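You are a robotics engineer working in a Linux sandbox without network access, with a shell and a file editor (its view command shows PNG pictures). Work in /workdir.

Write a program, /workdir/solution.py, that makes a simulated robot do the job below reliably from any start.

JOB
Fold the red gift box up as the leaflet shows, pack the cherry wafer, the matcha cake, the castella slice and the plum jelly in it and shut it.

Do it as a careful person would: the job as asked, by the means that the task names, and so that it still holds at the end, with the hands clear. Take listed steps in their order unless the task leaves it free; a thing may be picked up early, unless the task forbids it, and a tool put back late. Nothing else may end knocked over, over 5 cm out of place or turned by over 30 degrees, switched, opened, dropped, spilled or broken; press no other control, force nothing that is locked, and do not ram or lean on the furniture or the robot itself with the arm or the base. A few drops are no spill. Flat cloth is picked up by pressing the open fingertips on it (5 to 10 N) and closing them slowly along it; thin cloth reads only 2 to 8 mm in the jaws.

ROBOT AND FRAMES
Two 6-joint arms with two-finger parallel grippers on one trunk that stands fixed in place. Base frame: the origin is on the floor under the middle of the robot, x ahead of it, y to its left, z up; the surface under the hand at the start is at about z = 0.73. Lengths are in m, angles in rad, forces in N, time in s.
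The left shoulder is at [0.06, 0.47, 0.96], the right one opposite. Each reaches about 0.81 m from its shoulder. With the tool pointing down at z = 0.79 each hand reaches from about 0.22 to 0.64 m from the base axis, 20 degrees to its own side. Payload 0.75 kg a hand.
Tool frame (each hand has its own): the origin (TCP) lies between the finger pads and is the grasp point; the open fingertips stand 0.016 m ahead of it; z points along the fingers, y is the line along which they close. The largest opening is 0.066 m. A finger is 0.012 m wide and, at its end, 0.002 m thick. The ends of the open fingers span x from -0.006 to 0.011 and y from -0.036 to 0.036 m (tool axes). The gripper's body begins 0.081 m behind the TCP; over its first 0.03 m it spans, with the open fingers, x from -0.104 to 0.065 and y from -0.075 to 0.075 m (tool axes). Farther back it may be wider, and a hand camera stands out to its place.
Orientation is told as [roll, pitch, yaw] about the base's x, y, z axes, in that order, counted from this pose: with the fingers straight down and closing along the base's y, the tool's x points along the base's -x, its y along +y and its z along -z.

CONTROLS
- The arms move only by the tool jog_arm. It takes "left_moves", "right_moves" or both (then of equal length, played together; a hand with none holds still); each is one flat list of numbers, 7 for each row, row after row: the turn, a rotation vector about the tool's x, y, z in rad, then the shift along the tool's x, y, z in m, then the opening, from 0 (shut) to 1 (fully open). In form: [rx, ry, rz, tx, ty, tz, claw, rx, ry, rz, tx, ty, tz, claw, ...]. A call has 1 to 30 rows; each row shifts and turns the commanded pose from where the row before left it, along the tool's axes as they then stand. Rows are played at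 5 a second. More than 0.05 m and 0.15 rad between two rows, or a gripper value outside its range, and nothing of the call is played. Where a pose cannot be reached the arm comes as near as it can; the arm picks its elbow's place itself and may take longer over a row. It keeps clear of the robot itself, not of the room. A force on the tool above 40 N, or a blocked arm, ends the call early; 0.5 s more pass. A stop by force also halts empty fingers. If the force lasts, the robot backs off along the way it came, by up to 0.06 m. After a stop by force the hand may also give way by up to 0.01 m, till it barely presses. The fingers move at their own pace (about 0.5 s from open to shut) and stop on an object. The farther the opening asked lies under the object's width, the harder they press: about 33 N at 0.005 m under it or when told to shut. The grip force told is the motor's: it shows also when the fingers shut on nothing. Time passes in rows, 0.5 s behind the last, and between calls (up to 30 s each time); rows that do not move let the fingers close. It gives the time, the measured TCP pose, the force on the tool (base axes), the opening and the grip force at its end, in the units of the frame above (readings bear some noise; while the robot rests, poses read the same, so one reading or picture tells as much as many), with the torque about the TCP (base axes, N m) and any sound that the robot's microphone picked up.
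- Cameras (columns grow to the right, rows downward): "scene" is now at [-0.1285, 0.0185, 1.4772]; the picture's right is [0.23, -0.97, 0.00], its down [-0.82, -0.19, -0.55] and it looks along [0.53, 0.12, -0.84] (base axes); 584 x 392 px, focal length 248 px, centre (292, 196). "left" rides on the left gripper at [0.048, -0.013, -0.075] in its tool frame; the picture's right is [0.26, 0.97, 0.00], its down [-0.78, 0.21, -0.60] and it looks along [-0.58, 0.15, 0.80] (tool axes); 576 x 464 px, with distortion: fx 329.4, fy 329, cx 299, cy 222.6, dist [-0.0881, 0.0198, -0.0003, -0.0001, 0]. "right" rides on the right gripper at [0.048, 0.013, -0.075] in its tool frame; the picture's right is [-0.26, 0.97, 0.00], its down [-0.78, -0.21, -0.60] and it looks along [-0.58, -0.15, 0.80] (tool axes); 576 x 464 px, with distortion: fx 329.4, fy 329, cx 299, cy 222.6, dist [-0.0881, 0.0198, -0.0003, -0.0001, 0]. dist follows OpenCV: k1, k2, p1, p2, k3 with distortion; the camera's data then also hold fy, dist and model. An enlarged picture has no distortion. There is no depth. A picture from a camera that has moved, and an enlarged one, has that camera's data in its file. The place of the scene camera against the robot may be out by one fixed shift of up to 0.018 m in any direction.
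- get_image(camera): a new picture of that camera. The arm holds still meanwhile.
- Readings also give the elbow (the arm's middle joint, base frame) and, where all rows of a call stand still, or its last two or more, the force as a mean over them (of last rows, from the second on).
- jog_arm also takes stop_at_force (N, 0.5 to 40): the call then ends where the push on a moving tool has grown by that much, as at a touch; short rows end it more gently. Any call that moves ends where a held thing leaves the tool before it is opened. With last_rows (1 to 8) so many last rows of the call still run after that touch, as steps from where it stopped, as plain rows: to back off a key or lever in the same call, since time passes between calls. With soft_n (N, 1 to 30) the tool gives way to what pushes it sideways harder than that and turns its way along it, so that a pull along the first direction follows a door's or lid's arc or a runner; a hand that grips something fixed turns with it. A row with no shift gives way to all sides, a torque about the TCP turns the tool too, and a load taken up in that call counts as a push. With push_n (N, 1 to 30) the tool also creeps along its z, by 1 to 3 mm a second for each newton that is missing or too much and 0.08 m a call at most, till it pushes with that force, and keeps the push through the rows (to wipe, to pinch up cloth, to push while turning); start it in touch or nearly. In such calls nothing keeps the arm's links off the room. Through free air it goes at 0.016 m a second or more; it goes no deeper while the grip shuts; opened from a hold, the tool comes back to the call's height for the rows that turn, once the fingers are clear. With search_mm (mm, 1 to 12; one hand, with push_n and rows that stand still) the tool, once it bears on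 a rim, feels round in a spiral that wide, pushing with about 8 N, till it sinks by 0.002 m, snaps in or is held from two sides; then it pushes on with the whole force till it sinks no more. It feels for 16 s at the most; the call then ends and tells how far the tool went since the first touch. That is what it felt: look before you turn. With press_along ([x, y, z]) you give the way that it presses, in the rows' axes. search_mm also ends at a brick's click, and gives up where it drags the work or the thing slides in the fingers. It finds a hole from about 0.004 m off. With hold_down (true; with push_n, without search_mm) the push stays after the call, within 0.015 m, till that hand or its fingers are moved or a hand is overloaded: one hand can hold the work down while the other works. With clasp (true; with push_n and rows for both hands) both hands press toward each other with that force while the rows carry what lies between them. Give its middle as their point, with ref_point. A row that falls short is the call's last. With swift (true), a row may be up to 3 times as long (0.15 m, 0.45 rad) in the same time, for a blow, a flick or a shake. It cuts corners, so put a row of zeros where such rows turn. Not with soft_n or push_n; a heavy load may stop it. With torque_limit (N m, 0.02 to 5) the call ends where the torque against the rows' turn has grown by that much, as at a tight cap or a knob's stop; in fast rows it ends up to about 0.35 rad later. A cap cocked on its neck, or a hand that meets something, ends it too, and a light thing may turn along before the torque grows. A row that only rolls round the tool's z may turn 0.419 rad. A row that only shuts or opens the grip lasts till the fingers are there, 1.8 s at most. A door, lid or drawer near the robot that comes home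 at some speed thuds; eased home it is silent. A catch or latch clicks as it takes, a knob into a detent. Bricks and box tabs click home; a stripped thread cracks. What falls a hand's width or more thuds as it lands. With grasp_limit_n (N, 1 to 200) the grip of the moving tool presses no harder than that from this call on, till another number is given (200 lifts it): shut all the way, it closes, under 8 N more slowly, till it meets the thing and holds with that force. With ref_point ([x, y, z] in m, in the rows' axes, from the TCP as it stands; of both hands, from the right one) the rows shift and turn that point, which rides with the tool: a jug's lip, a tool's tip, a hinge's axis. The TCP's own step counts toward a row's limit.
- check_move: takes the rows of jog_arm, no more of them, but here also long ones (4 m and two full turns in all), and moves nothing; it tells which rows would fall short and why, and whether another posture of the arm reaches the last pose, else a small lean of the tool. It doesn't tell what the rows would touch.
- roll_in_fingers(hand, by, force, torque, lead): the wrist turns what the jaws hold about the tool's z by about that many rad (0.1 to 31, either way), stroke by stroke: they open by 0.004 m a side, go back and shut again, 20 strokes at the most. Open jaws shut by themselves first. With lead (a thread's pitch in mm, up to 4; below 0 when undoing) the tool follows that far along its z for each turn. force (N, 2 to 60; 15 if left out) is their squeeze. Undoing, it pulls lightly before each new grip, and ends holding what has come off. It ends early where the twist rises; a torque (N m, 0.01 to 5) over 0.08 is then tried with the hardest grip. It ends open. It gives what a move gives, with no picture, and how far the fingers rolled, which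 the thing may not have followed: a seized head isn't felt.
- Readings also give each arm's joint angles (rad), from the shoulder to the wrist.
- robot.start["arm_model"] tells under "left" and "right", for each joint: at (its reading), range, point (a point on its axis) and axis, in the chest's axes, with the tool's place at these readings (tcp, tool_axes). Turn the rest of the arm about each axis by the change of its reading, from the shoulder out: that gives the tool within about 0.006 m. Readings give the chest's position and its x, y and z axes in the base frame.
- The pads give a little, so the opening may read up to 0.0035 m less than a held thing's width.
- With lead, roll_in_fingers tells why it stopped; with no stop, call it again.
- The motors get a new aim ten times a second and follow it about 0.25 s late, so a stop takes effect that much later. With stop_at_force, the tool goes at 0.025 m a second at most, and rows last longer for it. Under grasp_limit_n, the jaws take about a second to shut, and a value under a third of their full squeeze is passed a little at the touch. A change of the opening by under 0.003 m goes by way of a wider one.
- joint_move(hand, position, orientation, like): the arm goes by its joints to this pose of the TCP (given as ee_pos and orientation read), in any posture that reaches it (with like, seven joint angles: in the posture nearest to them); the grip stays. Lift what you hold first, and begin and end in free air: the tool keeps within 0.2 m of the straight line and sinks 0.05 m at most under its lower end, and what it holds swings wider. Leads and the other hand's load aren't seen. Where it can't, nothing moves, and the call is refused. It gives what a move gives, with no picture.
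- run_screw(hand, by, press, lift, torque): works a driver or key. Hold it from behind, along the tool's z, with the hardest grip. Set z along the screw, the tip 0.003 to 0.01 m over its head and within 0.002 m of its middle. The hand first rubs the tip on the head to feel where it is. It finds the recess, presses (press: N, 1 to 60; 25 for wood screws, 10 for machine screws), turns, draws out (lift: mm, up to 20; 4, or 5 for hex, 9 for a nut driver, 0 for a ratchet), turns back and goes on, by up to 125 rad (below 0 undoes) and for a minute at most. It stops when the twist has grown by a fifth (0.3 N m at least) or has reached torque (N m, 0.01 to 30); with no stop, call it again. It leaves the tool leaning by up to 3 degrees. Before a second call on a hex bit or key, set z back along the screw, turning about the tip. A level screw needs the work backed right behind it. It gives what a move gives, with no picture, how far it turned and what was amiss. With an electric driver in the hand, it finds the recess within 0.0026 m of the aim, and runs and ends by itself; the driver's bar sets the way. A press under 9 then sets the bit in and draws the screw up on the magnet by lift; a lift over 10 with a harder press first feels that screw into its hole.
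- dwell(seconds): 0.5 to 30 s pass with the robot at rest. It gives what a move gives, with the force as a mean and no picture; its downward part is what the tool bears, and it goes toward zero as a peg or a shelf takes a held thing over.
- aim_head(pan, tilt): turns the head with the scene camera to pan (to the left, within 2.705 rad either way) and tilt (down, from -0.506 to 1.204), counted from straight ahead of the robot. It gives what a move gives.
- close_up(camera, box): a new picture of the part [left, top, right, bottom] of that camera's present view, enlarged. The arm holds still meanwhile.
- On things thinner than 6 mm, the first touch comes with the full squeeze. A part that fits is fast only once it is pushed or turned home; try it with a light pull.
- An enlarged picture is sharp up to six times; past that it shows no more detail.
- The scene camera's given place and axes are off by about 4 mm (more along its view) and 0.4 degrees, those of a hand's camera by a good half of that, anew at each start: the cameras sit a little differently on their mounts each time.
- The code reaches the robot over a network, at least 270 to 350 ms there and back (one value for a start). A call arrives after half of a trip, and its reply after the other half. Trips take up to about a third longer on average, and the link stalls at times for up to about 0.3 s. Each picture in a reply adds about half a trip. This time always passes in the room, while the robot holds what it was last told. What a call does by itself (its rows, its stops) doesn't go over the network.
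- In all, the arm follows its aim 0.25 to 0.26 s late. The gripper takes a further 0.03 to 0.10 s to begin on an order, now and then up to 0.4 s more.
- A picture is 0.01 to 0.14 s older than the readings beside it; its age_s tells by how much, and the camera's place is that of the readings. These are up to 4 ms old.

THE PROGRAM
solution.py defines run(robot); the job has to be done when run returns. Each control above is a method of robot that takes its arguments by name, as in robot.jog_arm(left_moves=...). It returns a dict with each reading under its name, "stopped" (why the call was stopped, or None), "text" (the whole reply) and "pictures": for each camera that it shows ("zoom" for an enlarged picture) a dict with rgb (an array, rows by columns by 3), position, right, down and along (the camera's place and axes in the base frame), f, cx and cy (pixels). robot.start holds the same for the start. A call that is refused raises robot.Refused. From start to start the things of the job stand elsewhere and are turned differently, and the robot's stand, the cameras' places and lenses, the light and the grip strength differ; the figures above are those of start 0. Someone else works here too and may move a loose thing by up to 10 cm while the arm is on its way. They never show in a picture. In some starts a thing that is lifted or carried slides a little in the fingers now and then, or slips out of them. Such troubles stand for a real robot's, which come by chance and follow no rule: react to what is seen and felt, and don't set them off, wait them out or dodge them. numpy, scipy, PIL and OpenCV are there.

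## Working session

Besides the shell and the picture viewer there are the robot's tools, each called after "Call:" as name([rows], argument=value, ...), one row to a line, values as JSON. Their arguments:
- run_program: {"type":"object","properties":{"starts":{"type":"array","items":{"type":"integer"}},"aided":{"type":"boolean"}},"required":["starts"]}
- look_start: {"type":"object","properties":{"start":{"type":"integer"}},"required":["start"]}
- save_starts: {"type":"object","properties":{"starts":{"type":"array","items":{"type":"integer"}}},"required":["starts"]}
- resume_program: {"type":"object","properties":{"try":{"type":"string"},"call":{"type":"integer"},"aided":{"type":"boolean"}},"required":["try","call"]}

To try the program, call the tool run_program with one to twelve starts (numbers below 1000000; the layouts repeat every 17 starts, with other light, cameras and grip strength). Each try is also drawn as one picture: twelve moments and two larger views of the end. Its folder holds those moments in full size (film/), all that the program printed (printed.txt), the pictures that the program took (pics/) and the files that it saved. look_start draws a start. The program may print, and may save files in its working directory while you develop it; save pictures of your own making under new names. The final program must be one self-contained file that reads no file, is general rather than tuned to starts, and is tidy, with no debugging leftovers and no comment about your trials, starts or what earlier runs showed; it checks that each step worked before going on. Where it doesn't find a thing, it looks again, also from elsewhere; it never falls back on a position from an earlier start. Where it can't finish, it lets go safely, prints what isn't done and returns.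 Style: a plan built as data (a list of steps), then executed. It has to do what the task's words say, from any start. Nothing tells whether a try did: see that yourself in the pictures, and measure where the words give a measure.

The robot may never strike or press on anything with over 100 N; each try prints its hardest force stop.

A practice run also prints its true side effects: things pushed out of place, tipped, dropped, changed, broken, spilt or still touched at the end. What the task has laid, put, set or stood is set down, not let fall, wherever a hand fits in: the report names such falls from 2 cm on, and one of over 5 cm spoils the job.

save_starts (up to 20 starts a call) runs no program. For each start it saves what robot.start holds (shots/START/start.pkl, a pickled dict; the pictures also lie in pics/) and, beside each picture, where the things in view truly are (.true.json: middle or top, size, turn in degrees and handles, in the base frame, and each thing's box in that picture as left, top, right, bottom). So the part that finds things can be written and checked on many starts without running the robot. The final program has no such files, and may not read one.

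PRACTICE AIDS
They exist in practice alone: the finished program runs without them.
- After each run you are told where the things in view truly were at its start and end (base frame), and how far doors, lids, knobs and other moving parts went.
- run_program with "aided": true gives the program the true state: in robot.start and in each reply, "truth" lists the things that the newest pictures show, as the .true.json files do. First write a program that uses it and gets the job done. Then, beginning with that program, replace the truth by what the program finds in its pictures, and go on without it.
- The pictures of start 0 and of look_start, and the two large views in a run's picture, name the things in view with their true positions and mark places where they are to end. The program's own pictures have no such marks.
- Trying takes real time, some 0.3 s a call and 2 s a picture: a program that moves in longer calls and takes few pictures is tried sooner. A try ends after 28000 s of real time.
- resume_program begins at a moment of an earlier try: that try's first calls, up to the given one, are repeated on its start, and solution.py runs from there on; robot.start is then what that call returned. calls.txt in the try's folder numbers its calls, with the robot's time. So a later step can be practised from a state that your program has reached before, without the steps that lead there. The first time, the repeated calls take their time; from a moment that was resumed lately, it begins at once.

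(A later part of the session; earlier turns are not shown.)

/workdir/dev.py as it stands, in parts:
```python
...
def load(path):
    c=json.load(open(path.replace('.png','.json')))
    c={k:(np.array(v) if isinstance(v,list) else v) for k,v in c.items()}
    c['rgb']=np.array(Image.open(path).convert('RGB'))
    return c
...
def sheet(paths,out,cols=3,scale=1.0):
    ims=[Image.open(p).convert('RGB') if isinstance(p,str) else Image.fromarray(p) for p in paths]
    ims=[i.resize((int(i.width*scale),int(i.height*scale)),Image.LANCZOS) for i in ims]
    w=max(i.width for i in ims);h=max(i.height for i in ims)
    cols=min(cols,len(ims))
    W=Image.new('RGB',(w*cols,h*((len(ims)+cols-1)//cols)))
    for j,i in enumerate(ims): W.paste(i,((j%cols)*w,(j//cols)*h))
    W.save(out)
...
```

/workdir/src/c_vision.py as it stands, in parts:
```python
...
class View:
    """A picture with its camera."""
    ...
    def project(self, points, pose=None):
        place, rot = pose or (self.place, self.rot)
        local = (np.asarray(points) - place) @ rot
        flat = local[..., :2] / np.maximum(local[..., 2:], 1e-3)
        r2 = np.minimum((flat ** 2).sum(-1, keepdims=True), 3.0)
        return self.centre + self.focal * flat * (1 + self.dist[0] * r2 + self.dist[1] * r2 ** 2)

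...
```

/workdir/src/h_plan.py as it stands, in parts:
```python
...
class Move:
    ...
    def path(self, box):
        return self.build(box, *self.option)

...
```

```bash
cd /workdir; cat src/j_steps.py exp.py; cat solution.py; cat /tmp/v.py pr.sh
```

```text
from i_work import *  # DEV
# ----------------------------------------------------------------- folding

SPRING = 0.585              # a crease comes back to this share of the farthest that it was bent
HOLD = 5.0                  # seconds for which a crease is held bent


class Folder(Handler):
    """The steps that fold the box."""

    def wait(self, seconds):
        self.hands.take(self.robot.dwell(seconds=seconds))

    def tipper(self, name, pivot, angle, spots=(50,)):
        """The move that pinches a standing side and tips the box about a line across it."""
        def build(box, wall, spot, along, lean):
            grip = Crease(box, wall, name, spot, along, lean).holding(box.angles[wall])
            return [grip, box.tipped(grip, pivot, angle)]

        walls = [wall for wall in ("near side", "far side") if self.box.angles[wall] > 35]
        return Move(name, build, walls, spots, BOTH, LEANS)

    def lifter(self, name, panel, spots, top):
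        """The move that takes a panel whose edge is held off the table and bends it up."""
        def build(box, *option):
            crease = Crease(box, panel, name, *option)
            return crease.slip_under() + crease.scoop() + crease.bend(SCOOP, top)

        return Move(name, build, spots, BOTH, (-40, -20, 0, 20, 40))

    def scoop_up(self, panel, tipper, lifter):
        """One hand tips the box, the other takes the panel that this lifts off the table."""
        self.seize(tipper)
        crease = Crease(self.box, panel, lifter.hand, *lifter.option)
        level, tipped = tipper.path(self.box)
        self.approach(lifter.hand, lifter.path(self.box))
        self.hands.move({tipper.hand: tipped})
        self.st('tipped', tipper.hand)  # DEV
        self.hands.move({lifter.hand: crease.slip_under()})
        self.hands.move({tipper.hand: level})
        self.hands.move({lifter.hand: crease.scoop()})
        self.st('scoop', lifter.hand)  # DEV
        if not self.holds(lifter.hand):
            raise Trouble("the %s hand did not get under the %s" % (lifter.hand, panel))
        return crease

    def heave(self):
        """One hand holds the near side down while the other swings the blank up, so that the side keeps a bend."""
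        front, lid, top = self.box.front_hand, self.box.lid_hand, 52

        def build(box, *option):
            return Crease(box, "far side", front, *option).heave(top)

        lifter = self.lifter(lid, "near side", (-40, 0, 40), 70)
        teams = [(Move(front, build, [spot], BOTH), Move(lid, pressing, [-116], [spot + 15], (8, 22), (-90, -120)),
                  lifter) for spot in (-50, -25, 0)]
        swing, hold, _ = self.stage(*teams)
        path = swing.path(self.box)
        self.press(hold, 15)
        self.approach(front, path)
        still = self.hands[lid].way
        self.hands.move({front: path, lid: [still] * 4 + [still.but(force=still.force - path[6].force / 2)]})
        self.wait(HOLD)
        self.st('heaved', front)  # DEV
        free = path[8].but(force=np.zeros(3))
        self.hands.move({front: path[:7:-1] + [free, free.but(0.015 * self.box.basis[:, 0])],
                         lid: [self.hands[lid].way] * 5 + [still]})
        self.st('down', front)  # DEV
        self.hands.move({lid: still.but(0.015 * UP, force=np.zeros(3), speed=0.02)})
        self.rest(front)
        self.box.angles["near side"] = 21.0

    def stand_up(self, crease, top):
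        """Bend a pinched panel to this angle and let it go where it will rest."""
        self.hands.move({crease.hand: crease.bend(SCOOP, top)})
        self.wait(HOLD)
        self.hands.move({crease.hand: crease.bend(top, SPRING * top)})
        self.let_go(crease.hand)
        self.box.angles[crease.name] = SPRING * top
        self.st('free', crease.hand)  # DEV

    def crease_hard(self, panel, top, teams):
        """One hand pins the card while the other lays a standing panel over to this angle and holds it there.

        For each hand, teams gives the spots along the crease for it, and the points for the other hand."""
        def build(box, *option):
            return Crease(box, panel, *option).flatten(box.angles[panel], top)

        move, hold = self.stage(*((Move(hand, build, [hand], spots, BOTH, LEANS), self.holder(OTHER[hand], us, vs))
                                  for hand, (spots, us, vs) in teams.items()))
        self.press(hold, 12)
        path = move.path(self.box)
        self.approach(move.hand, path)
        self.hands.move({move.hand: path})
        crease, arm = Crease(self.box, panel, *move.option), self.hands[move.hand]
        for _ in range(6):
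            self.wait(1.5)
            short = top - crease.angle_under(*arm.tip(arm.way.at))
            self.st('short %.1f' % short, move.hand)  # DEV
            if short < 2:
                break
            self.hands.move({move.hand: arm.way.but(force=arm.way.force - min(0.25 * short, 2.5) * UP)})
        self.wait(HOLD - 1.5)
        self.st('over', move.hand)  # DEV
        back = [way.but(force=np.zeros(3)) for way in build(self.box.bent({panel: SPRING * top}), *move.option)[::-1]]
        self.hands.move({move.hand: back})
        self.box.angles[panel] = SPRING * top
        self.st('free', move.hand)  # DEV

    def crease_side(self, panel):
        away = -np.sign(PANELS[panel][1][0])
        self.crease_hard(panel, 155, {self.box.front_hand: ((-50, -25), (50 * away,), (45, 70)),
                                      self.box.lid_hand: ((25, 50), (50 * away,), (-45, -70))})

    def fold_near_side(self):
        lifter, hold = self.stage((self.lifter(self.box.lid_hand, "near side", (0, 40), 70),
                                   self.holder(self.box.front_hand, (60, 116), (-10, 20))))
        crease = Crease(self.box, "near side", lifter.hand, *lifter.option)
        self.press(hold, 10)
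        self.approach(lifter.hand, lifter.path(self.box))
        set_at = self.box.angles['near side']
        self.hands.move({lifter.hand: crease.slip_under(set_at, 7, 5.5) + crease.lift(set_at)})
        self.st('scoop', lifter.hand)  # DEV
        if not self.holds(lifter.hand):
            raise Trouble("the %s hand did not get under the near side" % lifter.hand)
        self.rest(hold.hand)
        self.stand_up(crease, 110)

    def fold_far_side(self):
        tipper = self.tipper(self.box.lid_hand, 134, 7)
        lifter = self.lifter(self.box.front_hand, "far side", (-55, -30), 90)
        self.stage((tipper, lifter))
        crease = self.scoop_up("far side", tipper, lifter)
        self.let_go(tipper.hand)
        self.rest(tipper.hand)
        self.stand_up(crease, 110)

    def fold_ear(self, panel):
        front = "front" in panel
        hand, other = (self.box.front_hand, self.box.lid_hand)[::1 if front else -1]
        top = 147

        def build(box, facing):
            return ear_ways(box, panel, facing, box.angles[panel], top)

        fold = Move(hand, build, BOTH)
        hold = self.holder(other, (0,), (170 if front else -160,))
        self.stage((fold, hold))
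        self.press(hold, 10)
        self.seize(fold)
        path = fold.path(self.box)
        self.hands.move({hand: path})
        self.wait(HOLD)
        self.st('fold', hand)  # DEV
        self.hands.move({hand: ear_ways(self.box, panel, *fold.option, top, SPRING * top)})
        self.let_go(hand)
        self.box.angles[panel] = SPRING * top
        self.st('free', hand)  # DEV

    def raise_front(self):
        tipper = self.tipper(self.box.lid_hand, 82, 5)
        lifter = self.lifter(self.box.front_hand, "front wall", (-40, 0, 40), 92)
        self.stage((tipper, lifter))
        crease = self.scoop_up("front wall", tipper, lifter)
        self.hands.move({lifter.hand: crease.bend(SCOOP, 92)})
        self.wait(HOLD)
        self.st('front', lifter.hand)  # DEV
        self.hands.move({lifter.hand: crease.bend(92, 60)})
        self.let_go(lifter.hand)
        self.let_go(tipper.hand)
        self.box.angles["front wall"] = SPRING * 90

    def roll_front(self):
        front = self.box.front_hand

        def build(box, *option):
            return Crease(box, "front wall", front, *option).roll()

        move, hold = self.stage((Move(front, build, (0,), BOTH, LEANS), self.holder(self.box.lid_hand, (0,), (50, 70))))
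        self.press(hold, 12)
        path = move.path(self.box)
        self.approach(front, path)
        self.hands.move({front: path})
        crease = Crease(self.box, "front wall", front, *move.option)
        for _ in range(4):
            self.hands.move({front: crease.squeeze()})
            self.st('squeezed', front)  # DEV
            if self.hands[front].width < 10.5 * MM:
                break
        self.hands.move({front: [crease.way(4, 12, crease.upright(90), 11, speed=0.03)] * 3})
        self.let_go(front)
        self.box.angles.update({"front wall": 90.0, "wall top": 80.0, "inner wall": 98.0})

    def click_tabs(self):
        def build(box, *option):
            return [pressing(box, 0, -76.5, *option)[0].but(0.049 * UP)]

        move = Move(self.box.front_hand, build, (8,), (90,))
        way = move.path(self.box)[0]
        self.approach(move.hand, [way])
        self.hands.move({move.hand: [way.but(0.01 * UP), way] + [way.but(force=-f * UP) for f in (4, 4, 8, 8, 8)]})
        self.st('pressed', move.hand)  # DEV
        self.leave(move.hand)

    def fold_lid_panel(self, panel):
        """The box is tipped onto its front edge, so that a wing or the flap can be taken and stood up."""
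        tipper = self.tipper(self.box.front_hand, -82, -5, (0, 40))
        lifter = self.lifter(self.box.lid_hand, panel, (-20, 0, 20), 100)
        self.stage((tipper, lifter))
        crease = self.scoop_up(panel, tipper, lifter)
        self.let_go(tipper.hand)
        self.rest(tipper.hand)
        self.stand_up(crease, 95 if panel == 'flap' else 110)

    def crease_lid_panel(self, panel, top):
        u = PANELS[panel][1][0]
        self.crease_hard(panel, top, {self.box.lid_hand: ((0, 20), (-0.5 * u, 0), (145,))})

    def raise_lid(self):
        """One hand holds the box by a side, the other gets under the lid's end and carries it up."""
        front, lid = self.box.front_hand, self.box.lid_hand

        def build(box, *option):
            return Crease(box, "back wall", lid, *option).raise_lid()

        tipper, lifter = self.stage((self.tipper(front, -82, -5, (-30,)), Move(lid, build, (-30, 0, 30), BOTH, (-20, 0, 20))))
        self.seize(tipper)
        level, tipped = tipper.path(self.box)
        path = lifter.path(self.box)
        self.approach(lid, path)
        self.hands.move({front: tipped})
        self.hands.move({lid: path[:3]})
        self.hands.move({front: level.but(force=-6 * UP)})
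        self.hands.move({lid: path[3:]})
        self.wait(HOLD)
        self.st('held', front, lid)  # DEV
        self.hands.move({lid: path[-2:6:-1]})
        self.leave(lid)
        self.let_go(front)
        self.box.angles.update({"back wall": 53.0, "lid": 4.0})

    def shut_lid(self):
        """One hand pushes the lid over; the other first backs the box, then folds the flap in."""
        front, lid, angles = self.box.front_hand, self.box.lid_hand, self.box.angles

        def pushing(box, *option):
            crease = Crease(box, "back wall", lid, 0, *option)
            return crease.shut_lid(angles["back wall"], angles["lid"]) + [crease.astride(a) for a in (70, 80, 90)]

        def tucking(box, *option):
            crease, flap = Crease(box, "back wall", front, 0, *option), angles["flap"]
            return [crease.way(168, 24, crease.upright(135)), crease.on_flap(60, flap, 25), crease.on_flap(60, flap)] + [
                crease.on_flap(*row, 0, load) for *row, load in ((62, flap / 2 + 45, 1.5), (64, 95, 3), (66, 107, 4),
                                                                (72, 107, 4), (78, 107, 4))]

        push, tuck = self.stage((Move(lid, pushing, BOTH, (-20, 0, 20)), Move(front, tucking, BOTH, (-20, 0, 20))))
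        crease, path, (stop, *folds) = Crease(self.box, "back wall", lid, 0, *push.option), push.path(self.box), tuck.path(self.box)
        self.approach(front, [stop.backed(), stop, *folds])
        self.hands.move({front: [stop.backed(), stop]})
        self.approach(lid, path)
        for w in path[:-3]:  # DEV
            self.hands.move({lid: w})  # DEV
            self.st('push', lid)  # DEV
        out = stop.but(crease.basis @ vec(40, 0, 30) * MM)
        self.hands.move({front: [out, out.but(0.08 * UP), *folds[:2]]})
        self.st('flap', lid, front)  # DEV
        for a, w in zip((62, 64, 66, 72, 78), folds[2:]):
            self.hands.move({lid: crease.astride(a), front: w})
            self.st('tuck', lid, front)  # DEV
        self.hands.move({front: w.but(crease.basis @ vec(25, 0, 12) * MM, force=np.zeros(3))})
        self.st('off', lid, front)  # DEV
        for a, f in ((84, 4), (90, 6), (90, 10)):
            self.hands.move({lid: crease.astride(a, f)})
            self.st('down', lid)  # DEV
        self.wait(3)
        self.rest(front)
        self.hands.move({lid: crease.astride(90, 0).but(0.02 * UP, speed=0.02)})
        self.st('up', lid)  # DEV
import sys,pickle,glob;sys.path.insert(0,'/workdir/src')
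from e_robot import *
np.set_printoptions(linewidth=200,suppress=True,precision=4)
def truth(T):
    if not T: return ''
    o=[]
    for t in T:
        n=t['name']
        if n=='red gift box': o.insert(0,'box %s %g tilt %g'%(t['centre'],t['yaw'],t['tilt']))
        elif 'now' in t and abs(t['now'])>1.5: o.append('%s %g'%(n[13:].replace('left ','L').replace('right ','R'),t['now']))
    return '; '.join(o)
def save(b,extra,name='state'):
    pickle.dump(({h:vars(b.hands[h]) for h in HANDS},b.scene_error,extra),open(name+'.pkl','wb'))
def restore(robot,path):
    b=Bench.__new__(Bench);b.robot=robot;b.hands=Hands(robot);b.scene=None
    A,b.scene_error,extra=pickle.load(open(path,'rb'))
    for h in HANDS:
        vars(b.hands[h]).update(A[h]);w=b.hands[h].way
        if not hasattr(w,'at'): w.at=TIP
    return b,extra
class Frame:
    def __init__(s,place): s.o=vec(place[0],place[1],TABLE);s.R=turn(UP*place[2])
    def p(s,*a): return s.o+s.R@vec(*a)*MM
    def d(s,*a): return s.R@vec(*a)
    def inv(s,p): return s.R.T@(p-s.o)/MM
def rep(b,F,tag,pic=True,hands=HANDS):
    s=''
    for h in hands:
        a=b.hands[h];s+=' %s %s err %s f %s w %.1f|'%(h[0],np.round(F.inv(a.tip(a.way.at)[0]),1),np.round(F.inv(a.tip(a.way.at)[0])-F.inv(a.way.p),1),np.round(F.R.T@a.felt),a.width*1e3)
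    T=b.hands.reply.get('truth')
    if pic:
        if b.scene is None: b.picture('scene')
        pix=b.scene.project(F.p(0,0,30) if pic in (True,1) else F.p(*pic));w=b.scene.size/4.5
        T=b.robot.close_up(camera='scene',box=[int(a) for a in(*(pix-w/2),*(pix+w/2))]).get('truth')
    print(tag,b.hands.reply['t'],s,truth(T),b.hands.heard);b.hands.heard=''
def ang(b,name):
    for t in b.hands.reply.get('truth') or []:
        if t['name']=='red gift box '+name: return t.get('now')
def boxpos(b):
    for t in b.hands.reply.get('truth') or []:
        if t['name']=='red gift box': return t['centre'],t['yaw']
def retruth(b,F,off):
    """frame from truth; off = calibrated minus true"""
    for t in b.hands.reply.get('truth') or []:
        if t['name']=='red gift box':
            G=Frame(vec(t['centre'][0],t['centre'][1],np.radians(t['yaw']))+off);F.o,F.R=G.o,G.R

from k_pack import *
PIV={'left side':(-91.6,0),'right side':(91.6,0),'front wall':(0,-81.7),'back wall':(0,81.6),'lid':(0,129.4),'lid flap':(0,282.6)}
def myname(n,side):
    n=n[13:].replace('lid wing','wing').replace('lid flap','flap')
    a,b=('near','far')[::side]
    return n.replace('left',a).replace('right',b)
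def truebox(T,old,off=None):
    """Box from truth; off=(shift xy, dyaw, about xy)"""
    t=[t for t in T if t['name']=='red gift box']
    if not t: return None
    t=t[0];yaw=np.radians(t['yaw']);side=1 if np.cos(yaw)>0 else -1
    ang=dict(old.angles) if old else dict.fromkeys(PANELS,0.0)
    for k in T:
        if 'now' in k and k['name'].startswith('red gift box'): ang[myname(k['name'],side)]=k['now']
    x0=vec(t['centre'][0],side*t['centre'][1],side*wrap(yaw,np.pi))
    def res(x):
        B=Box(side,x,ang);r=[(x[:2]-x0[:2])*1e3,[np.degrees(x[2]-x0[2])]]
        for k in T:
            if k['name'][13:] in PIV and 'pivot' in k:
                n=myname(k['name'],side);rot,sh=B.frame(n)
                r.append((rot@vec(*PANELS[n][1],0)*MM+sh-k['pivot'])[:2]*1e3)
        return np.concatenate(r)
    x=solve(res,x0,1e-5,2)[0]
    if off is not None:
        p=vec(x[0],side*x[1],0);c=vec(*off[3:5],0);p=turn(UP*off[2])@(p-c)+c+vec(*off[:2],0)
        x=vec(p[0],side*p[1],x[2]+side*off[2])
    return Box(side,x,ang)
class Count:
    def __init__(s,r,n=0): s.r=r;s.n=n;s.seen={};s.start=r.start;s.Refused=getattr(r,'Refused',Exception)
    def __getattr__(s,k):
        f=getattr(s.r,k)
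        def g(**a):
            s.n+=1;r=f(**a)
            for t in r.get('truth') or []:
                if 'now' in t and t['name'].startswith('red gift box'): s.seen[t['name']]=t['now']
            return r
        return g
class Dev(Packer):
    def find_sweet(s,name):
        for cam in HANDS:
            for t in s.robot.get_image(camera=cam)['truth']:
                if t['name']==name:
                    c=vec(*s.off[3:5],0);p=turn(UP*s.off[2])@(vec(*t['centre'][:2],t['foot_top_z'][0])-c)+c+vec(*s.off[:2],0)
                    return p,np.radians(t['yaw'])+s.off[2]
        for t in s.robot.get_image(camera='scene')['truth']:
                if t['name']==name:
                    c=vec(*s.off[3:5],0);p=turn(UP*s.off[2])@(vec(*t['centre'][:2],t['foot_top_z'][0])-c)+c+vec(*s.off[:2],0)
                    return p,np.radians(t['yaw'])+s.off[2]
        raise Trouble('no '+name)
    def locate(s,tag=''):
        if s.scene is None: s.picture('scene')
        pts=np.vstack([s.box.outline(n) for n in PANELS])
        pix=s.scene.project(pts);low,high=pix.min(0)-8,pix.max(0)+8
        size=s.scene.size*np.clip(((high-low)/s.scene.size).max(),1/6,1);c=np.clip((low+high-size)/2,0,s.scene.size-size)
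        r=s.robot.close_up(camera='scene',box=[int(a) for a in(*c,*(c+size))])
        T=r['truth'];old=s.box
        s.box=s.box.bent({myname(k,s.box.side):a for k,a in s.robot.seen.items()});s.robot.seen={}
        was=s.box.place;s.box=truebox(T,s.box,s.off) or s.box
        pickle.dump((r['pictures']['zoom'],s.scene_error,old,s.box,[t['name'] for t in T]),open('v%d.pkl'%s.robot.n,'wb'))
        print('LOC',tag,np.round((s.box.place-was)*(1e3,1e3,57.3),1),np.round(s.box.place*(1,1,57.3),3),{k:a for k,a in s.box.angles.items() if abs(a-old.angles[k])>1 or (a>2.5 and 'side' not in k and 'ear' not in k[5:])})
    def tr(s):
        T=s.hands.reply.get('truth') or []
        return truth([t for t in T if abs(t.get('now',99)-(s.box.angles[myname(t['name'],s.box.side)] if 'now' in t else 0))>1.2])
    def st(s,tag,*hands):
        o=''
        for h in hands:
            a=s.hands[h];o+=' %s lag %s w%.1f'%(h[0],np.round(s.box.basis.T@(a.tip(a.way.at)[0]-a.way.p)*1e3,1),a.width*1e3)
        r=s.hands.reply
        print(tag,r['t'],'#%d'%s.robot.n,o,s.tr(),s.hands.heard,r['stopped'] or '',[k for k in r if 'reach' in k] or '');s.hands.heard=''
        s.mark('n%d'%s.robot.n)
    def mark(s,name):
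        pickle.dump(({h:vars(s.hands[h]) for h in HANDS},s.scene_error,s.box,s.off,s.room),open(name+'.pkl','wb'))
def resume(robot,path,n=0):
    robot=Count(robot,n);s=Dev.__new__(Dev);s.robot=robot;s.hands=Hands(robot);s.scene=None
    if not path.endswith('.pkl'): path=glob.glob('/workdir/runs/%s*'%path)[0][14:]+'/n%d.pkl'%n
    d=pickle.load(open('/workdir/runs/'+path,'rb'));s.scene_error=d[1]
    for h in HANDS:
        vars(s.hands[h]).update(d[0][h]);w=s.hands[h].way
        if not hasattr(w,'at'): w.at=TIP
    if len(d)>=4:
        s.box,s.off=d[2:4]
        if len(d)>4: s.room=d[4]
        else: s.room=pickle.load(open('/workdir/room6.pkl','rb'))
    else:
        s.box=Box(1,d[2]);s.off=np.r_[d[2]-vec(0.454,-0.016,np.radians(5.2)),0.454,-0.016]
    return s
import sys;sys.path.insert(0,'/workdir')
from exp import *
def run(robot):
    s=resume(robot,'068',459);H=s.hands;F,L='right','left';robot=s.robot
    c=Crease(s.box,'back wall',L,0,1,-20);f=Crease(s.box,'back wall',F,0,1,0)
    out=H[F].way.but(c.basis@vec(40,0,30)*MM)
    def st(t):
        T={t['name'][13:]:t.get('now') for t in H.reply['truth']}
        s.st(t);print('      ',np.round(c.basis.T@(H[F].tip()[0]-c.origin)*1e3,1),np.round(c.basis.T@H[F].borne(),1),T.get('lid flap'))
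    H.move({F:[out,out.but(0.1*UP),f.on_flap(50,53,12).but(speed=0.15),f.on_flap(56,53),f.on_flap(62,53)]});st('arc')
    H.move({F:f.on_flap(68,53,0,0.5)});st('arc')
    for a,b,l in ((68,65,1.5),(68,78,2.5),(68,92,3),(68,107,3.5),(74,107,3.5),(80,107,3.5)):
        w=f.on_flap(a,b,0,l);H.move({F:w,L:c.astride(a-4)});st('tuck')
    H.move({L:c.astride(80,3)});st('L')
    H.move({F:w.but(c.basis@vec(25,0,12)*MM,force=np.zeros(3))});st('off')
    for a,l in ((85,4),(90,6),(90,10)):
        H.move({L:c.astride(a,l)});s.st('down',L)
    s.wait(3);s.rest(F)
    H.move({L:c.astride(90,0).but(0.02*UP,speed=0.02)});s.st('up',L)
    s.rest(F,L);s.locate();s.st('==')
    s.wait(20);s.st('late')
import sys,time;sys.path.insert(0,'/workdir')
from exp import *
import dev
from PIL import Image
def loadv(p):
    pic,err,old,true,names=pickle.load(open(p,'rb'))[:5]
    v=View(pic);v.place,v.rot=nudged(v.told,err)
    return v,Box(old.side,old.place,old.angles),Box(true.side,true.place,true.angles)
def overlay(S,b):
    d=S.draw(b);e=(d!=np.roll(d,1,0))|(d!=np.roll(d,1,1));im=S.view.rgb.copy();im[e]=(0,255,255);return im
def kinds(S):
    pal=np.array([(40+9*k,0,0) for k in range(SHADES)]+[(0,120,0),(255,255,150),(80,80,120)],np.uint8);return pal[S.kinds]
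def short(n): return ''.join(w[0] for w in n.split()) if ' ' in n else n
if __name__=='__main__':
    ims=[]
    for p in sorted(glob.glob('/workdir/runs/*/v*.pkl')):
        v,old,true=loadv(p);S=Sight(v);t=time.time()
        scanned=[n for n in PANELS if abs(old.angles[n]-true.angles[n])>3]
        locked=true.angles['inner wall']>60
        loose=[n for n in PANELS if n in scanned or (abs(old.angles[n])>2.5 and not(locked and n.split()[-1]!='wing' and n not in('flap','lid','back wall')))]
        b=S.search(old,12);t1=time.time();b=S.fit(b,loose,scanned)
        print(p[14:],np.round((b.place-true.place)*(1e3,1e3,57.3),1),'mis %.3f'%S.misfit(b),' '.join('%s%s %.0f%+.0f'%('*'*(n in scanned),short(n),true.angles[n],b.angles[n]-true.angles[n]) for n in loose),'%.1f %.1f'%(t1-t,time.time()-t1))
        Image.fromarray(np.hstack([overlay(S,b),kinds(S)])).save('/tmp/o_%s_%s.png'%(p[14:17],p.split('/')[-1][:-4]))
#!/bin/bash
# print the newest run's output: pr.sh [first line] [last line]
d=$(ls -d /workdir/runs/* | tail -1); sed 's/np\.int64//g;s/np\.float64//g' $d/printed.txt | cut -c1-${3:-190} | sed -n "${1:-1},${2:-\$}p"
```

```bash
cd /workdir; ls runs | tail -12; ls runs/067*/ runs/067*/pics | head -60; cat dev.py; ls shots/3 shots/3/pics; python3 - <<'E'
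import json
d=json.load(open('/workdir/shots/3/pics/000_scene.true.json'))
for t in d['things']:
    if not t['name'].startswith('red gift box '): print(t)
E
```

```text
058_start6
059_start6
060_start6
061_start6
062_start6
063_start6
064_start6
065_start6
066_start6
067_start6
068_start6
069_start6
runs/067_start6/:
calls.txt
film
film.png
n384.pkl
n387.pkl
n395.pkl
n397.pkl
n401.pkl
n402.pkl
n403.pkl
n406.pkl
n410.pkl
n411.pkl
n412.pkl
n415.pkl
n419.pkl
n420.pkl
n421.pkl
n424.pkl
n428.pkl
n429.pkl
n430.pkl
n433.pkl
n442.pkl
n448.pkl
pics
printed.txt
solution.py
v380.pkl
v397.pkl
v434.pkl
v448.pkl

runs/067_start6/pics:
442_zoom.json
442_zoom.png
443_scene.json
443_scene.png
444_zoom.json
444_zoom.png
461_zoom.json
461_zoom.png
462_left.json
462_left.png
472_left.json
472_left.png
481_left.json
481_left.png
491_left.json
491_left.png
500_zoom.json
500_zoom.png
515_zoom.json
515_zoom.png
import json,numpy as np,cv2
from PIL import Image
def load(path):
    c=json.load(open(path.replace('.png','.json')))
    c={k:(np.array(v) if isinstance(v,list) else v) for k,v in c.items()}
    c['rgb']=np.array(Image.open(path).convert('RGB'))
    return c
def proj(c,X):
    d=np.asarray(X)-c['position']
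    z=d@c['along'];x=d@c['right']/z;y=d@c['down']/z
    if 'dist' in c:
        k1,k2,p1,p2,k3=c['dist'];r2=x*x+y*y;s=1+k1*r2+k2*r2*r2+k3*r2**3
        x,y=x*s+2*p1*x*y+p2*(r2+2*x*x),y*s+p1*(r2+2*y*y)+2*p2*x*y
    return np.stack([c['cx']+c['f']*x,c['cy']+c.get('fy',c['f'])*y],-1)
def rect(c,o,yaw,ur,vr,z,s=3):
    v=np.arange(vr[1],vr[0],-1/s)/1000;u=np.arange(ur[1],ur[0],-1/s)/1000
    V,U=np.meshgrid(v,u)
    X=np.stack([o[0]+U*np.cos(yaw)-V*np.sin(yaw),o[1]+U*np.sin(yaw)+V*np.cos(yaw),0*U+z],-1)
    p=(proj(c,X)-0.5).astype(np.float32)
    return cv2.remap(c['rgb'],p[...,0],p[...,1],cv2.INTER_CUBIC)
def sheet(paths,out,cols=3,scale=1.0):
    ims=[Image.open(p).convert('RGB') if isinstance(p,str) else Image.fromarray(p) for p in paths]
    ims=[i.resize((int(i.width*scale),int(i.height*scale)),Image.LANCZOS) for i in ims]
    w=max(i.width for i in ims);h=max(i.height for i in ims)
    cols=min(cols,len(ims))
    W=Image.new('RGB',(w*cols,h*((len(ims)+cols-1)//cols)))
    for j,i in enumerate(ims): W.paste(i,((j%cols)*w,(j//cols)*h))
    W.save(out)
if __name__=='__main__':
    import sys
    sheet(sys.argv[3:],'/workdir/pics/s.png',int(sys.argv[1]),float(sys.argv[2]))
shots/3:
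pics
start.pkl

shots/3/pics:
000_left.json
000_left.png
000_left.true.json
000_right.json
000_right.png
000_right.true.json
000_scene.json
000_scene.png
000_scene.true.json
{'name': 'red gift box', 'centre': [0.495, -0.038, 0.731], 'size': [0.183, 0.163, 0.003], 'yaw': 12.0, 'tilt': 0, 'foot_top_z': [0.73, 0.733], 'box': [254, 210, 318, 265]}
{'name': 'cherry wafer', 'centre': [0.364, 0.458, 0.743], 'size': [0.052, 0.052, 0.019], 'yaw': 179.0, 'tilt': 0, 'foot_top_z': [0.734, 0.753], 'box': [96, 272, 123, 292]}
{'name': 'matcha cake', 'centre': [0.445, -0.398, 0.743], 'size': [0.04, 0.06, 0.019], 'yaw': 171.0, 'tilt': 0, 'foot_top_z': [0.734, 0.753], 'box': [388, 230, 410, 244]}
{'name': 'castella slice', 'centre': [0.357, 0.359, 0.743], 'size': [0.038, 0.062, 0.019], 'yaw': 174.0, 'tilt': 0, 'foot_top_z': [0.734, 0.753], 'box': [132, 274, 160, 289]}
{'name': 'plum jelly', 'centre': [0.437, -0.497, 0.743], 'size': [0.046, 0.046, 0.019], 'yaw': -180.0, 'tilt': 0, 'foot_top_z': [0.734, 0.753], 'box': [420, 230, 440, 245]}
```

```bash
cd /workdir; python3 dev.py 2 1 runs/067_start6/pics/443_scene.png runs/067_start6/pics/462_left.png runs/067_start6/pics/500_zoom.png runs/067_start6/pics/515_zoom.png; python3 - <<'E'
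import json
for k in range(17):
    d=json.load(open('/workdir/shots/%d/pics/000_scene.true.json'%k))
    print(k,[(t['name'][:6],t['centre'][:2],t['yaw']) for t in d['things'] if not t['name'].startswith('red gift box')])
E
```

```text
0 [('cherry', [0.332, 0.405], -75.0), ('matcha', [0.465, -0.408], 78.0), ('castel', [0.43, 0.426], -80.0), ('plum j', [0.366, -0.395], 87.0)]
1 [('cherry', [0.396, 0.444], -32.0), ('matcha', [0.349, -0.32], 177.0), ('castel', [0.454, 0.525], -37.0), ('plum j', [0.351, -0.42], -174.0)]
2 [('cherry', [0.369, 0.541], -73.0), ('matcha', [0.522, -0.266], 92.0), ('castel', [0.465, 0.565], -78.0), ('plum j', [0.422, -0.277], 101.0)]
3 [('cherry', [0.364, 0.458], 179.0), ('matcha', [0.445, -0.398], 171.0), ('castel', [0.357, 0.359], 174.0), ('plum j', [0.437, -0.497], -180.0)]
4 [('cherry', [0.578, 0.45], 77.0), ('matcha', [0.46, -0.378], 28.0), ('castel', [0.481, 0.478], 72.0), ('plum j', [0.407, -0.293], 37.0), ('black ', [0.529, 0.464], 74.0)]
5 [('cherry', [0.461, 0.462], -107.0), ('matcha', [0.464, -0.337], 151.0), ('castel', [0.555, 0.428], -112.0), ('plum j', [0.422, -0.428], 160.0), ('brown ', [0.443, -0.382], 155.0)]
6 [('cherry', [0.376, 0.439], -66.0), ('matcha', [0.369, -0.412], 13.0), ('castel', [0.469, 0.476], -71.0), ('plum j', [0.341, -0.316], 22.0)]
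7 [('cherry', [0.346, 0.446], -55.0), ('matcha', [0.466, -0.293], 177.0), ('castel', [0.431, 0.498], -60.0), ('plum j', [0.468, -0.393], -174.0)]
8 [('cherry', [0.333, 0.535], -61.0), ('matcha', [0.47, -0.29], 77.0), ('castel', [0.423, 0.578], -66.0), ('plum j', [0.371, -0.274], 86.0)]
9 [('cherry', [0.405, 0.279], -22.0), ('matcha', [0.345, -0.562], -15.0), ('castel', [0.447, 0.37], -27.0), ('plum j', [0.364, -0.464], -6.0)]
10 [('cherry', [0.512, 0.417], 68.0), ('matcha', [0.345, -0.326], -107.0), ('castel', [0.422, 0.459], 63.0), ('plum j', [0.443, -0.348], -98.0), ('brown ', [0.394, -0.337], -103.0)]
11 [('cherry', [0.449, 0.45], -114.0), ('matcha', [0.41, -0.464], 18.0), ('castel', [0.539, 0.405], -119.0), ('plum j', [0.372, -0.371], 27.0)]
12 [('cherry', [0.411, 0.48], -1.0), ('matcha', [0.373, -0.308], -133.0), ('castel', [0.418, 0.579], -6.0), ('plum j', [0.45, -0.372], -124.0)]
13 [('cherry', [0.387, 0.398], -44.0), ('matcha', [0.35, -0.353], -117.0), ('castel', [0.46, 0.467], -49.0), ('plum j', [0.442, -0.392], -108.0), ('brown ', [0.396, -0.373], -113.0)]
14 [('cherry', [0.365, 0.398], -49.0), ('matcha', [0.386, -0.332], -157.0), ('castel', [0.444, 0.459], -54.0), ('plum j', [0.431, -0.421], -148.0), ('brown ', [0.409, -0.376], -153.0)]
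15 [('cherry', [0.467, 0.34], -72.0), ('matcha', [0.51, -0.421], -89.0), ('castel', [0.563, 0.366], -77.0), ('plum j', [0.61, -0.411], -80.0)]
16 [('cherry', [0.415, 0.379], 87.0), ('matcha', [0.459, -0.363], -79.0), ('castel', [0.315, 0.39], 82.0), ('plum j', [0.555, -0.337], -70.0), ('brown ', [0.507, -0.35], -75.0)]
```

View /workdir/pics/s.png

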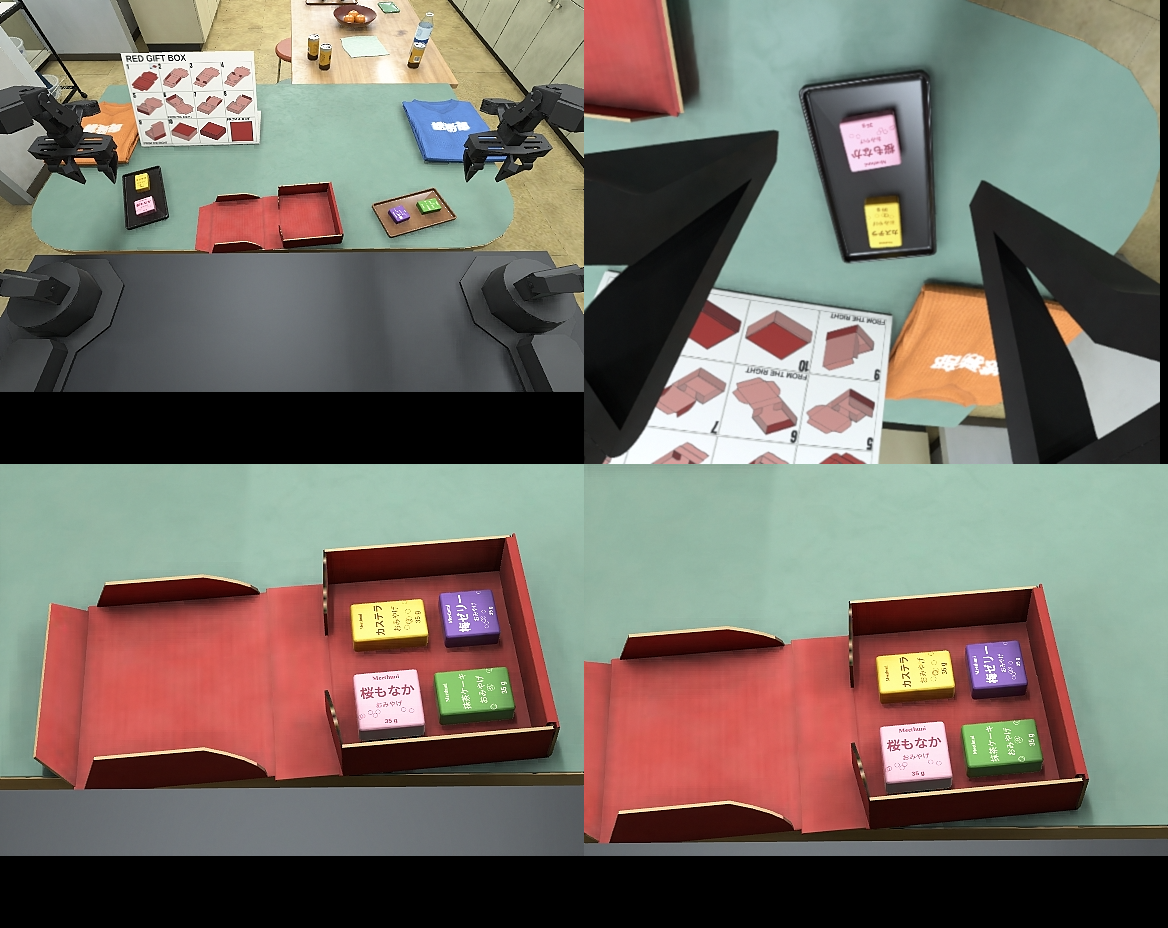

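```bash
cd /workdir; cat > /tmp/c.py <<'E'
import sys,json;sys.path.insert(0,'/workdir')
from exp import *
import dev
for k in range(17):
    c=dev.load('/workdir/shots/%d/pics/000_scene.png'%k);v=View(c)
    d=json.load(open('/workdir/shots/%d/pics/000_scene.true.json'%k))
    hsv=cv2.cvtColor(v.smooth/255,cv2.COLOR_RGB2HSV);o=''
    for t in d['things']:
        if t['name'] in SWEETS:
            l,tp,r,b=t['box'];w,h=r-l,b-tp
            p=hsv[tp+h//4:b-h//3,l+w//4:r-w//4].reshape(-1,3)
            hh=(p[:,0]-SWEETS[t['name']][2]+180)%360-180+SWEETS[t['name']][2]
            o+=' | %s %3.0f %.2f %.2f'%(t['name'][:3],np.median(hh),*np.median(p[:,1:],0))
    px=v.project(vec(0.62,-0.2,TABLE)).astype(int)
    print(k,o,'| table',np.round(hsv[px[1],px[0]],2))
E
python3 /tmp/c.py; python3 dev.py 4 0.55 shots/{0,1,2,4,5,8,9,11,12,13,15,16}/pics/000_scene.png
```

```text
0  | che 340 0.15 0.97 | mat  96 0.46 0.88 | cas  57 0.54 0.98 | plu 272 0.31 0.89 | table [137.24   0.18   0.78]
1  | che 345 0.24 0.93 | mat 104 0.41 0.68 | cas  48 0.61 0.91 | plu 263 0.40 0.78 | table [163.     0.18   0.66]
2  | che 341 0.08 0.97 | mat  91 0.40 0.88 | cas  56 0.38 0.96 | plu 278 0.28 0.87 | table [116.81   0.11   0.7 ]
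3  | che 334 0.19 0.93 | mat  99 0.44 0.78 | cas  54 0.55 0.93 | plu 267 0.37 0.82 | table [136.11   0.12   0.68]
4  | che 340 0.24 0.86 | mat  96 0.43 0.69 | cas  51 0.64 0.84 | plu 268 0.33 0.72 | table [99.19  0.27  0.07]
5  | che 336 0.23 0.94 | mat  98 0.45 0.73 | cas  51 0.61 0.94 | plu 268 0.38 0.81 | table [147.52   0.17   0.7 ]
6  | che 334 0.15 0.94 | mat  99 0.43 0.84 | cas  54 0.55 0.95 | plu 269 0.32 0.79 | table [147.73   0.17   0.78]
7  | che 355 0.19 0.95 | mat  86 0.46 0.76 | cas  48 0.53 0.96 | plu 289 0.34 0.73 | table [97.98  0.15  0.69]
8  | che 328 0.21 0.98 | mat  97 0.42 0.84 | cas  52 0.56 0.98 | plu 269 0.37 0.88 | table [155.86   0.16   0.73]
9  | che 307 0.09 0.98 | mat 104 0.37 0.92 | cas  59 0.47 0.99 | plu 263 0.34 0.95 | table [1.38 0.56 0.93]
10  | che 335 0.16 0.97 | mat  96 0.42 0.75 | cas  54 0.55 0.95 | plu 270 0.37 0.83 | table [129.74   0.26   0.11]
11  | che 315 0.01 0.99 | mat  97 0.35 0.97 | cas  59 0.16 0.98 | plu 273 0.22 0.94 | table [155.74   0.19   1.  ]
12  | che 324 0.24 0.95 | mat 104 0.40 0.72 | cas  53 0.59 0.93 | plu 264 0.42 0.78 | table [171.41   0.18   0.67]
13  | che 329 0.17 0.97 | mat  97 0.44 0.74 | cas  55 0.56 0.98 | plu 270 0.38 0.83 | table [148.57   0.16   0.68]
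14  | che 342 0.05 0.96 | mat  87 0.49 0.75 | cas  59 0.43 0.98 | plu 288 0.33 0.78 | table [108.4    0.15   0.81]
15  | che 338 0.18 0.95 | mat  95 0.45 0.80 | cas  52 0.53 0.96 | plu 273 0.37 0.82 | table [142.72   0.15   0.71]
16  | che 329 0.16 0.93 | mat  98 0.46 0.78 | cas  56 0.53 0.93 | plu 268 0.37 0.82 | table [147.92   0.15   0.58]
```

View /workdir/pics/s.png

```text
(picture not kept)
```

```bash
cd /workdir; cat > /tmp/c2.py <<'E'
import sys,json;sys.path.insert(0,'/workdir')
import dev,numpy as np,cv2
ims=[]
for k in (11,2,14,9,7,4):
    c=dev.load('/workdir/shots/%d/pics/000_scene.png'%k)
    d=json.load(open('/workdir/shots/%d/pics/000_scene.true.json'%k))
    B={t['name']:t['box'] for t in d['things']}
    for a,b in (('cherry wafer','castella slice'),('matcha cake','plum jelly')):
        m=(np.reshape(B[a],(2,2)).mean(0)+np.reshape(B[b],(2,2)).mean(0))/2
        x,y=m.astype(int);ims.append(cv2.resize(c['rgb'][y-32:y+32,x-40:x+40],None,fx=3.5,fy=3.5,interpolation=cv2.INTER_CUBIC))
dev.sheet(ims,'/workdir/pics/s.png',4,1)
E
python3 /tmp/c2.py
```

```text
Traceback (most recent call last):
  File "/tmp/c2.py", line 7, in <module>
    B={t['name']:t['box'] for t in d['things']}
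                 ~^^^^^^^
KeyError: 'box'
```

View /workdir/pics/s.png

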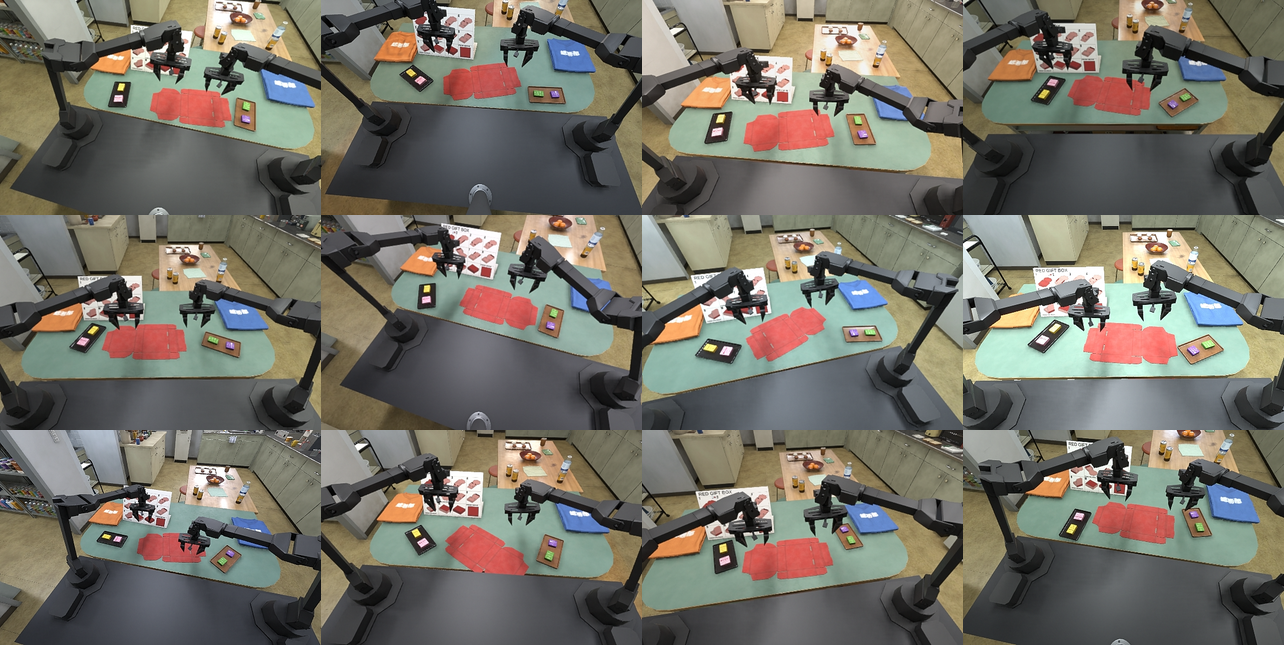

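```bash
cd /workdir; sed -i "s/t\['box'\] for t/t.get('box') for t/" /tmp/c2.py; python3 /tmp/c2.py
```

```text
(no output)
```

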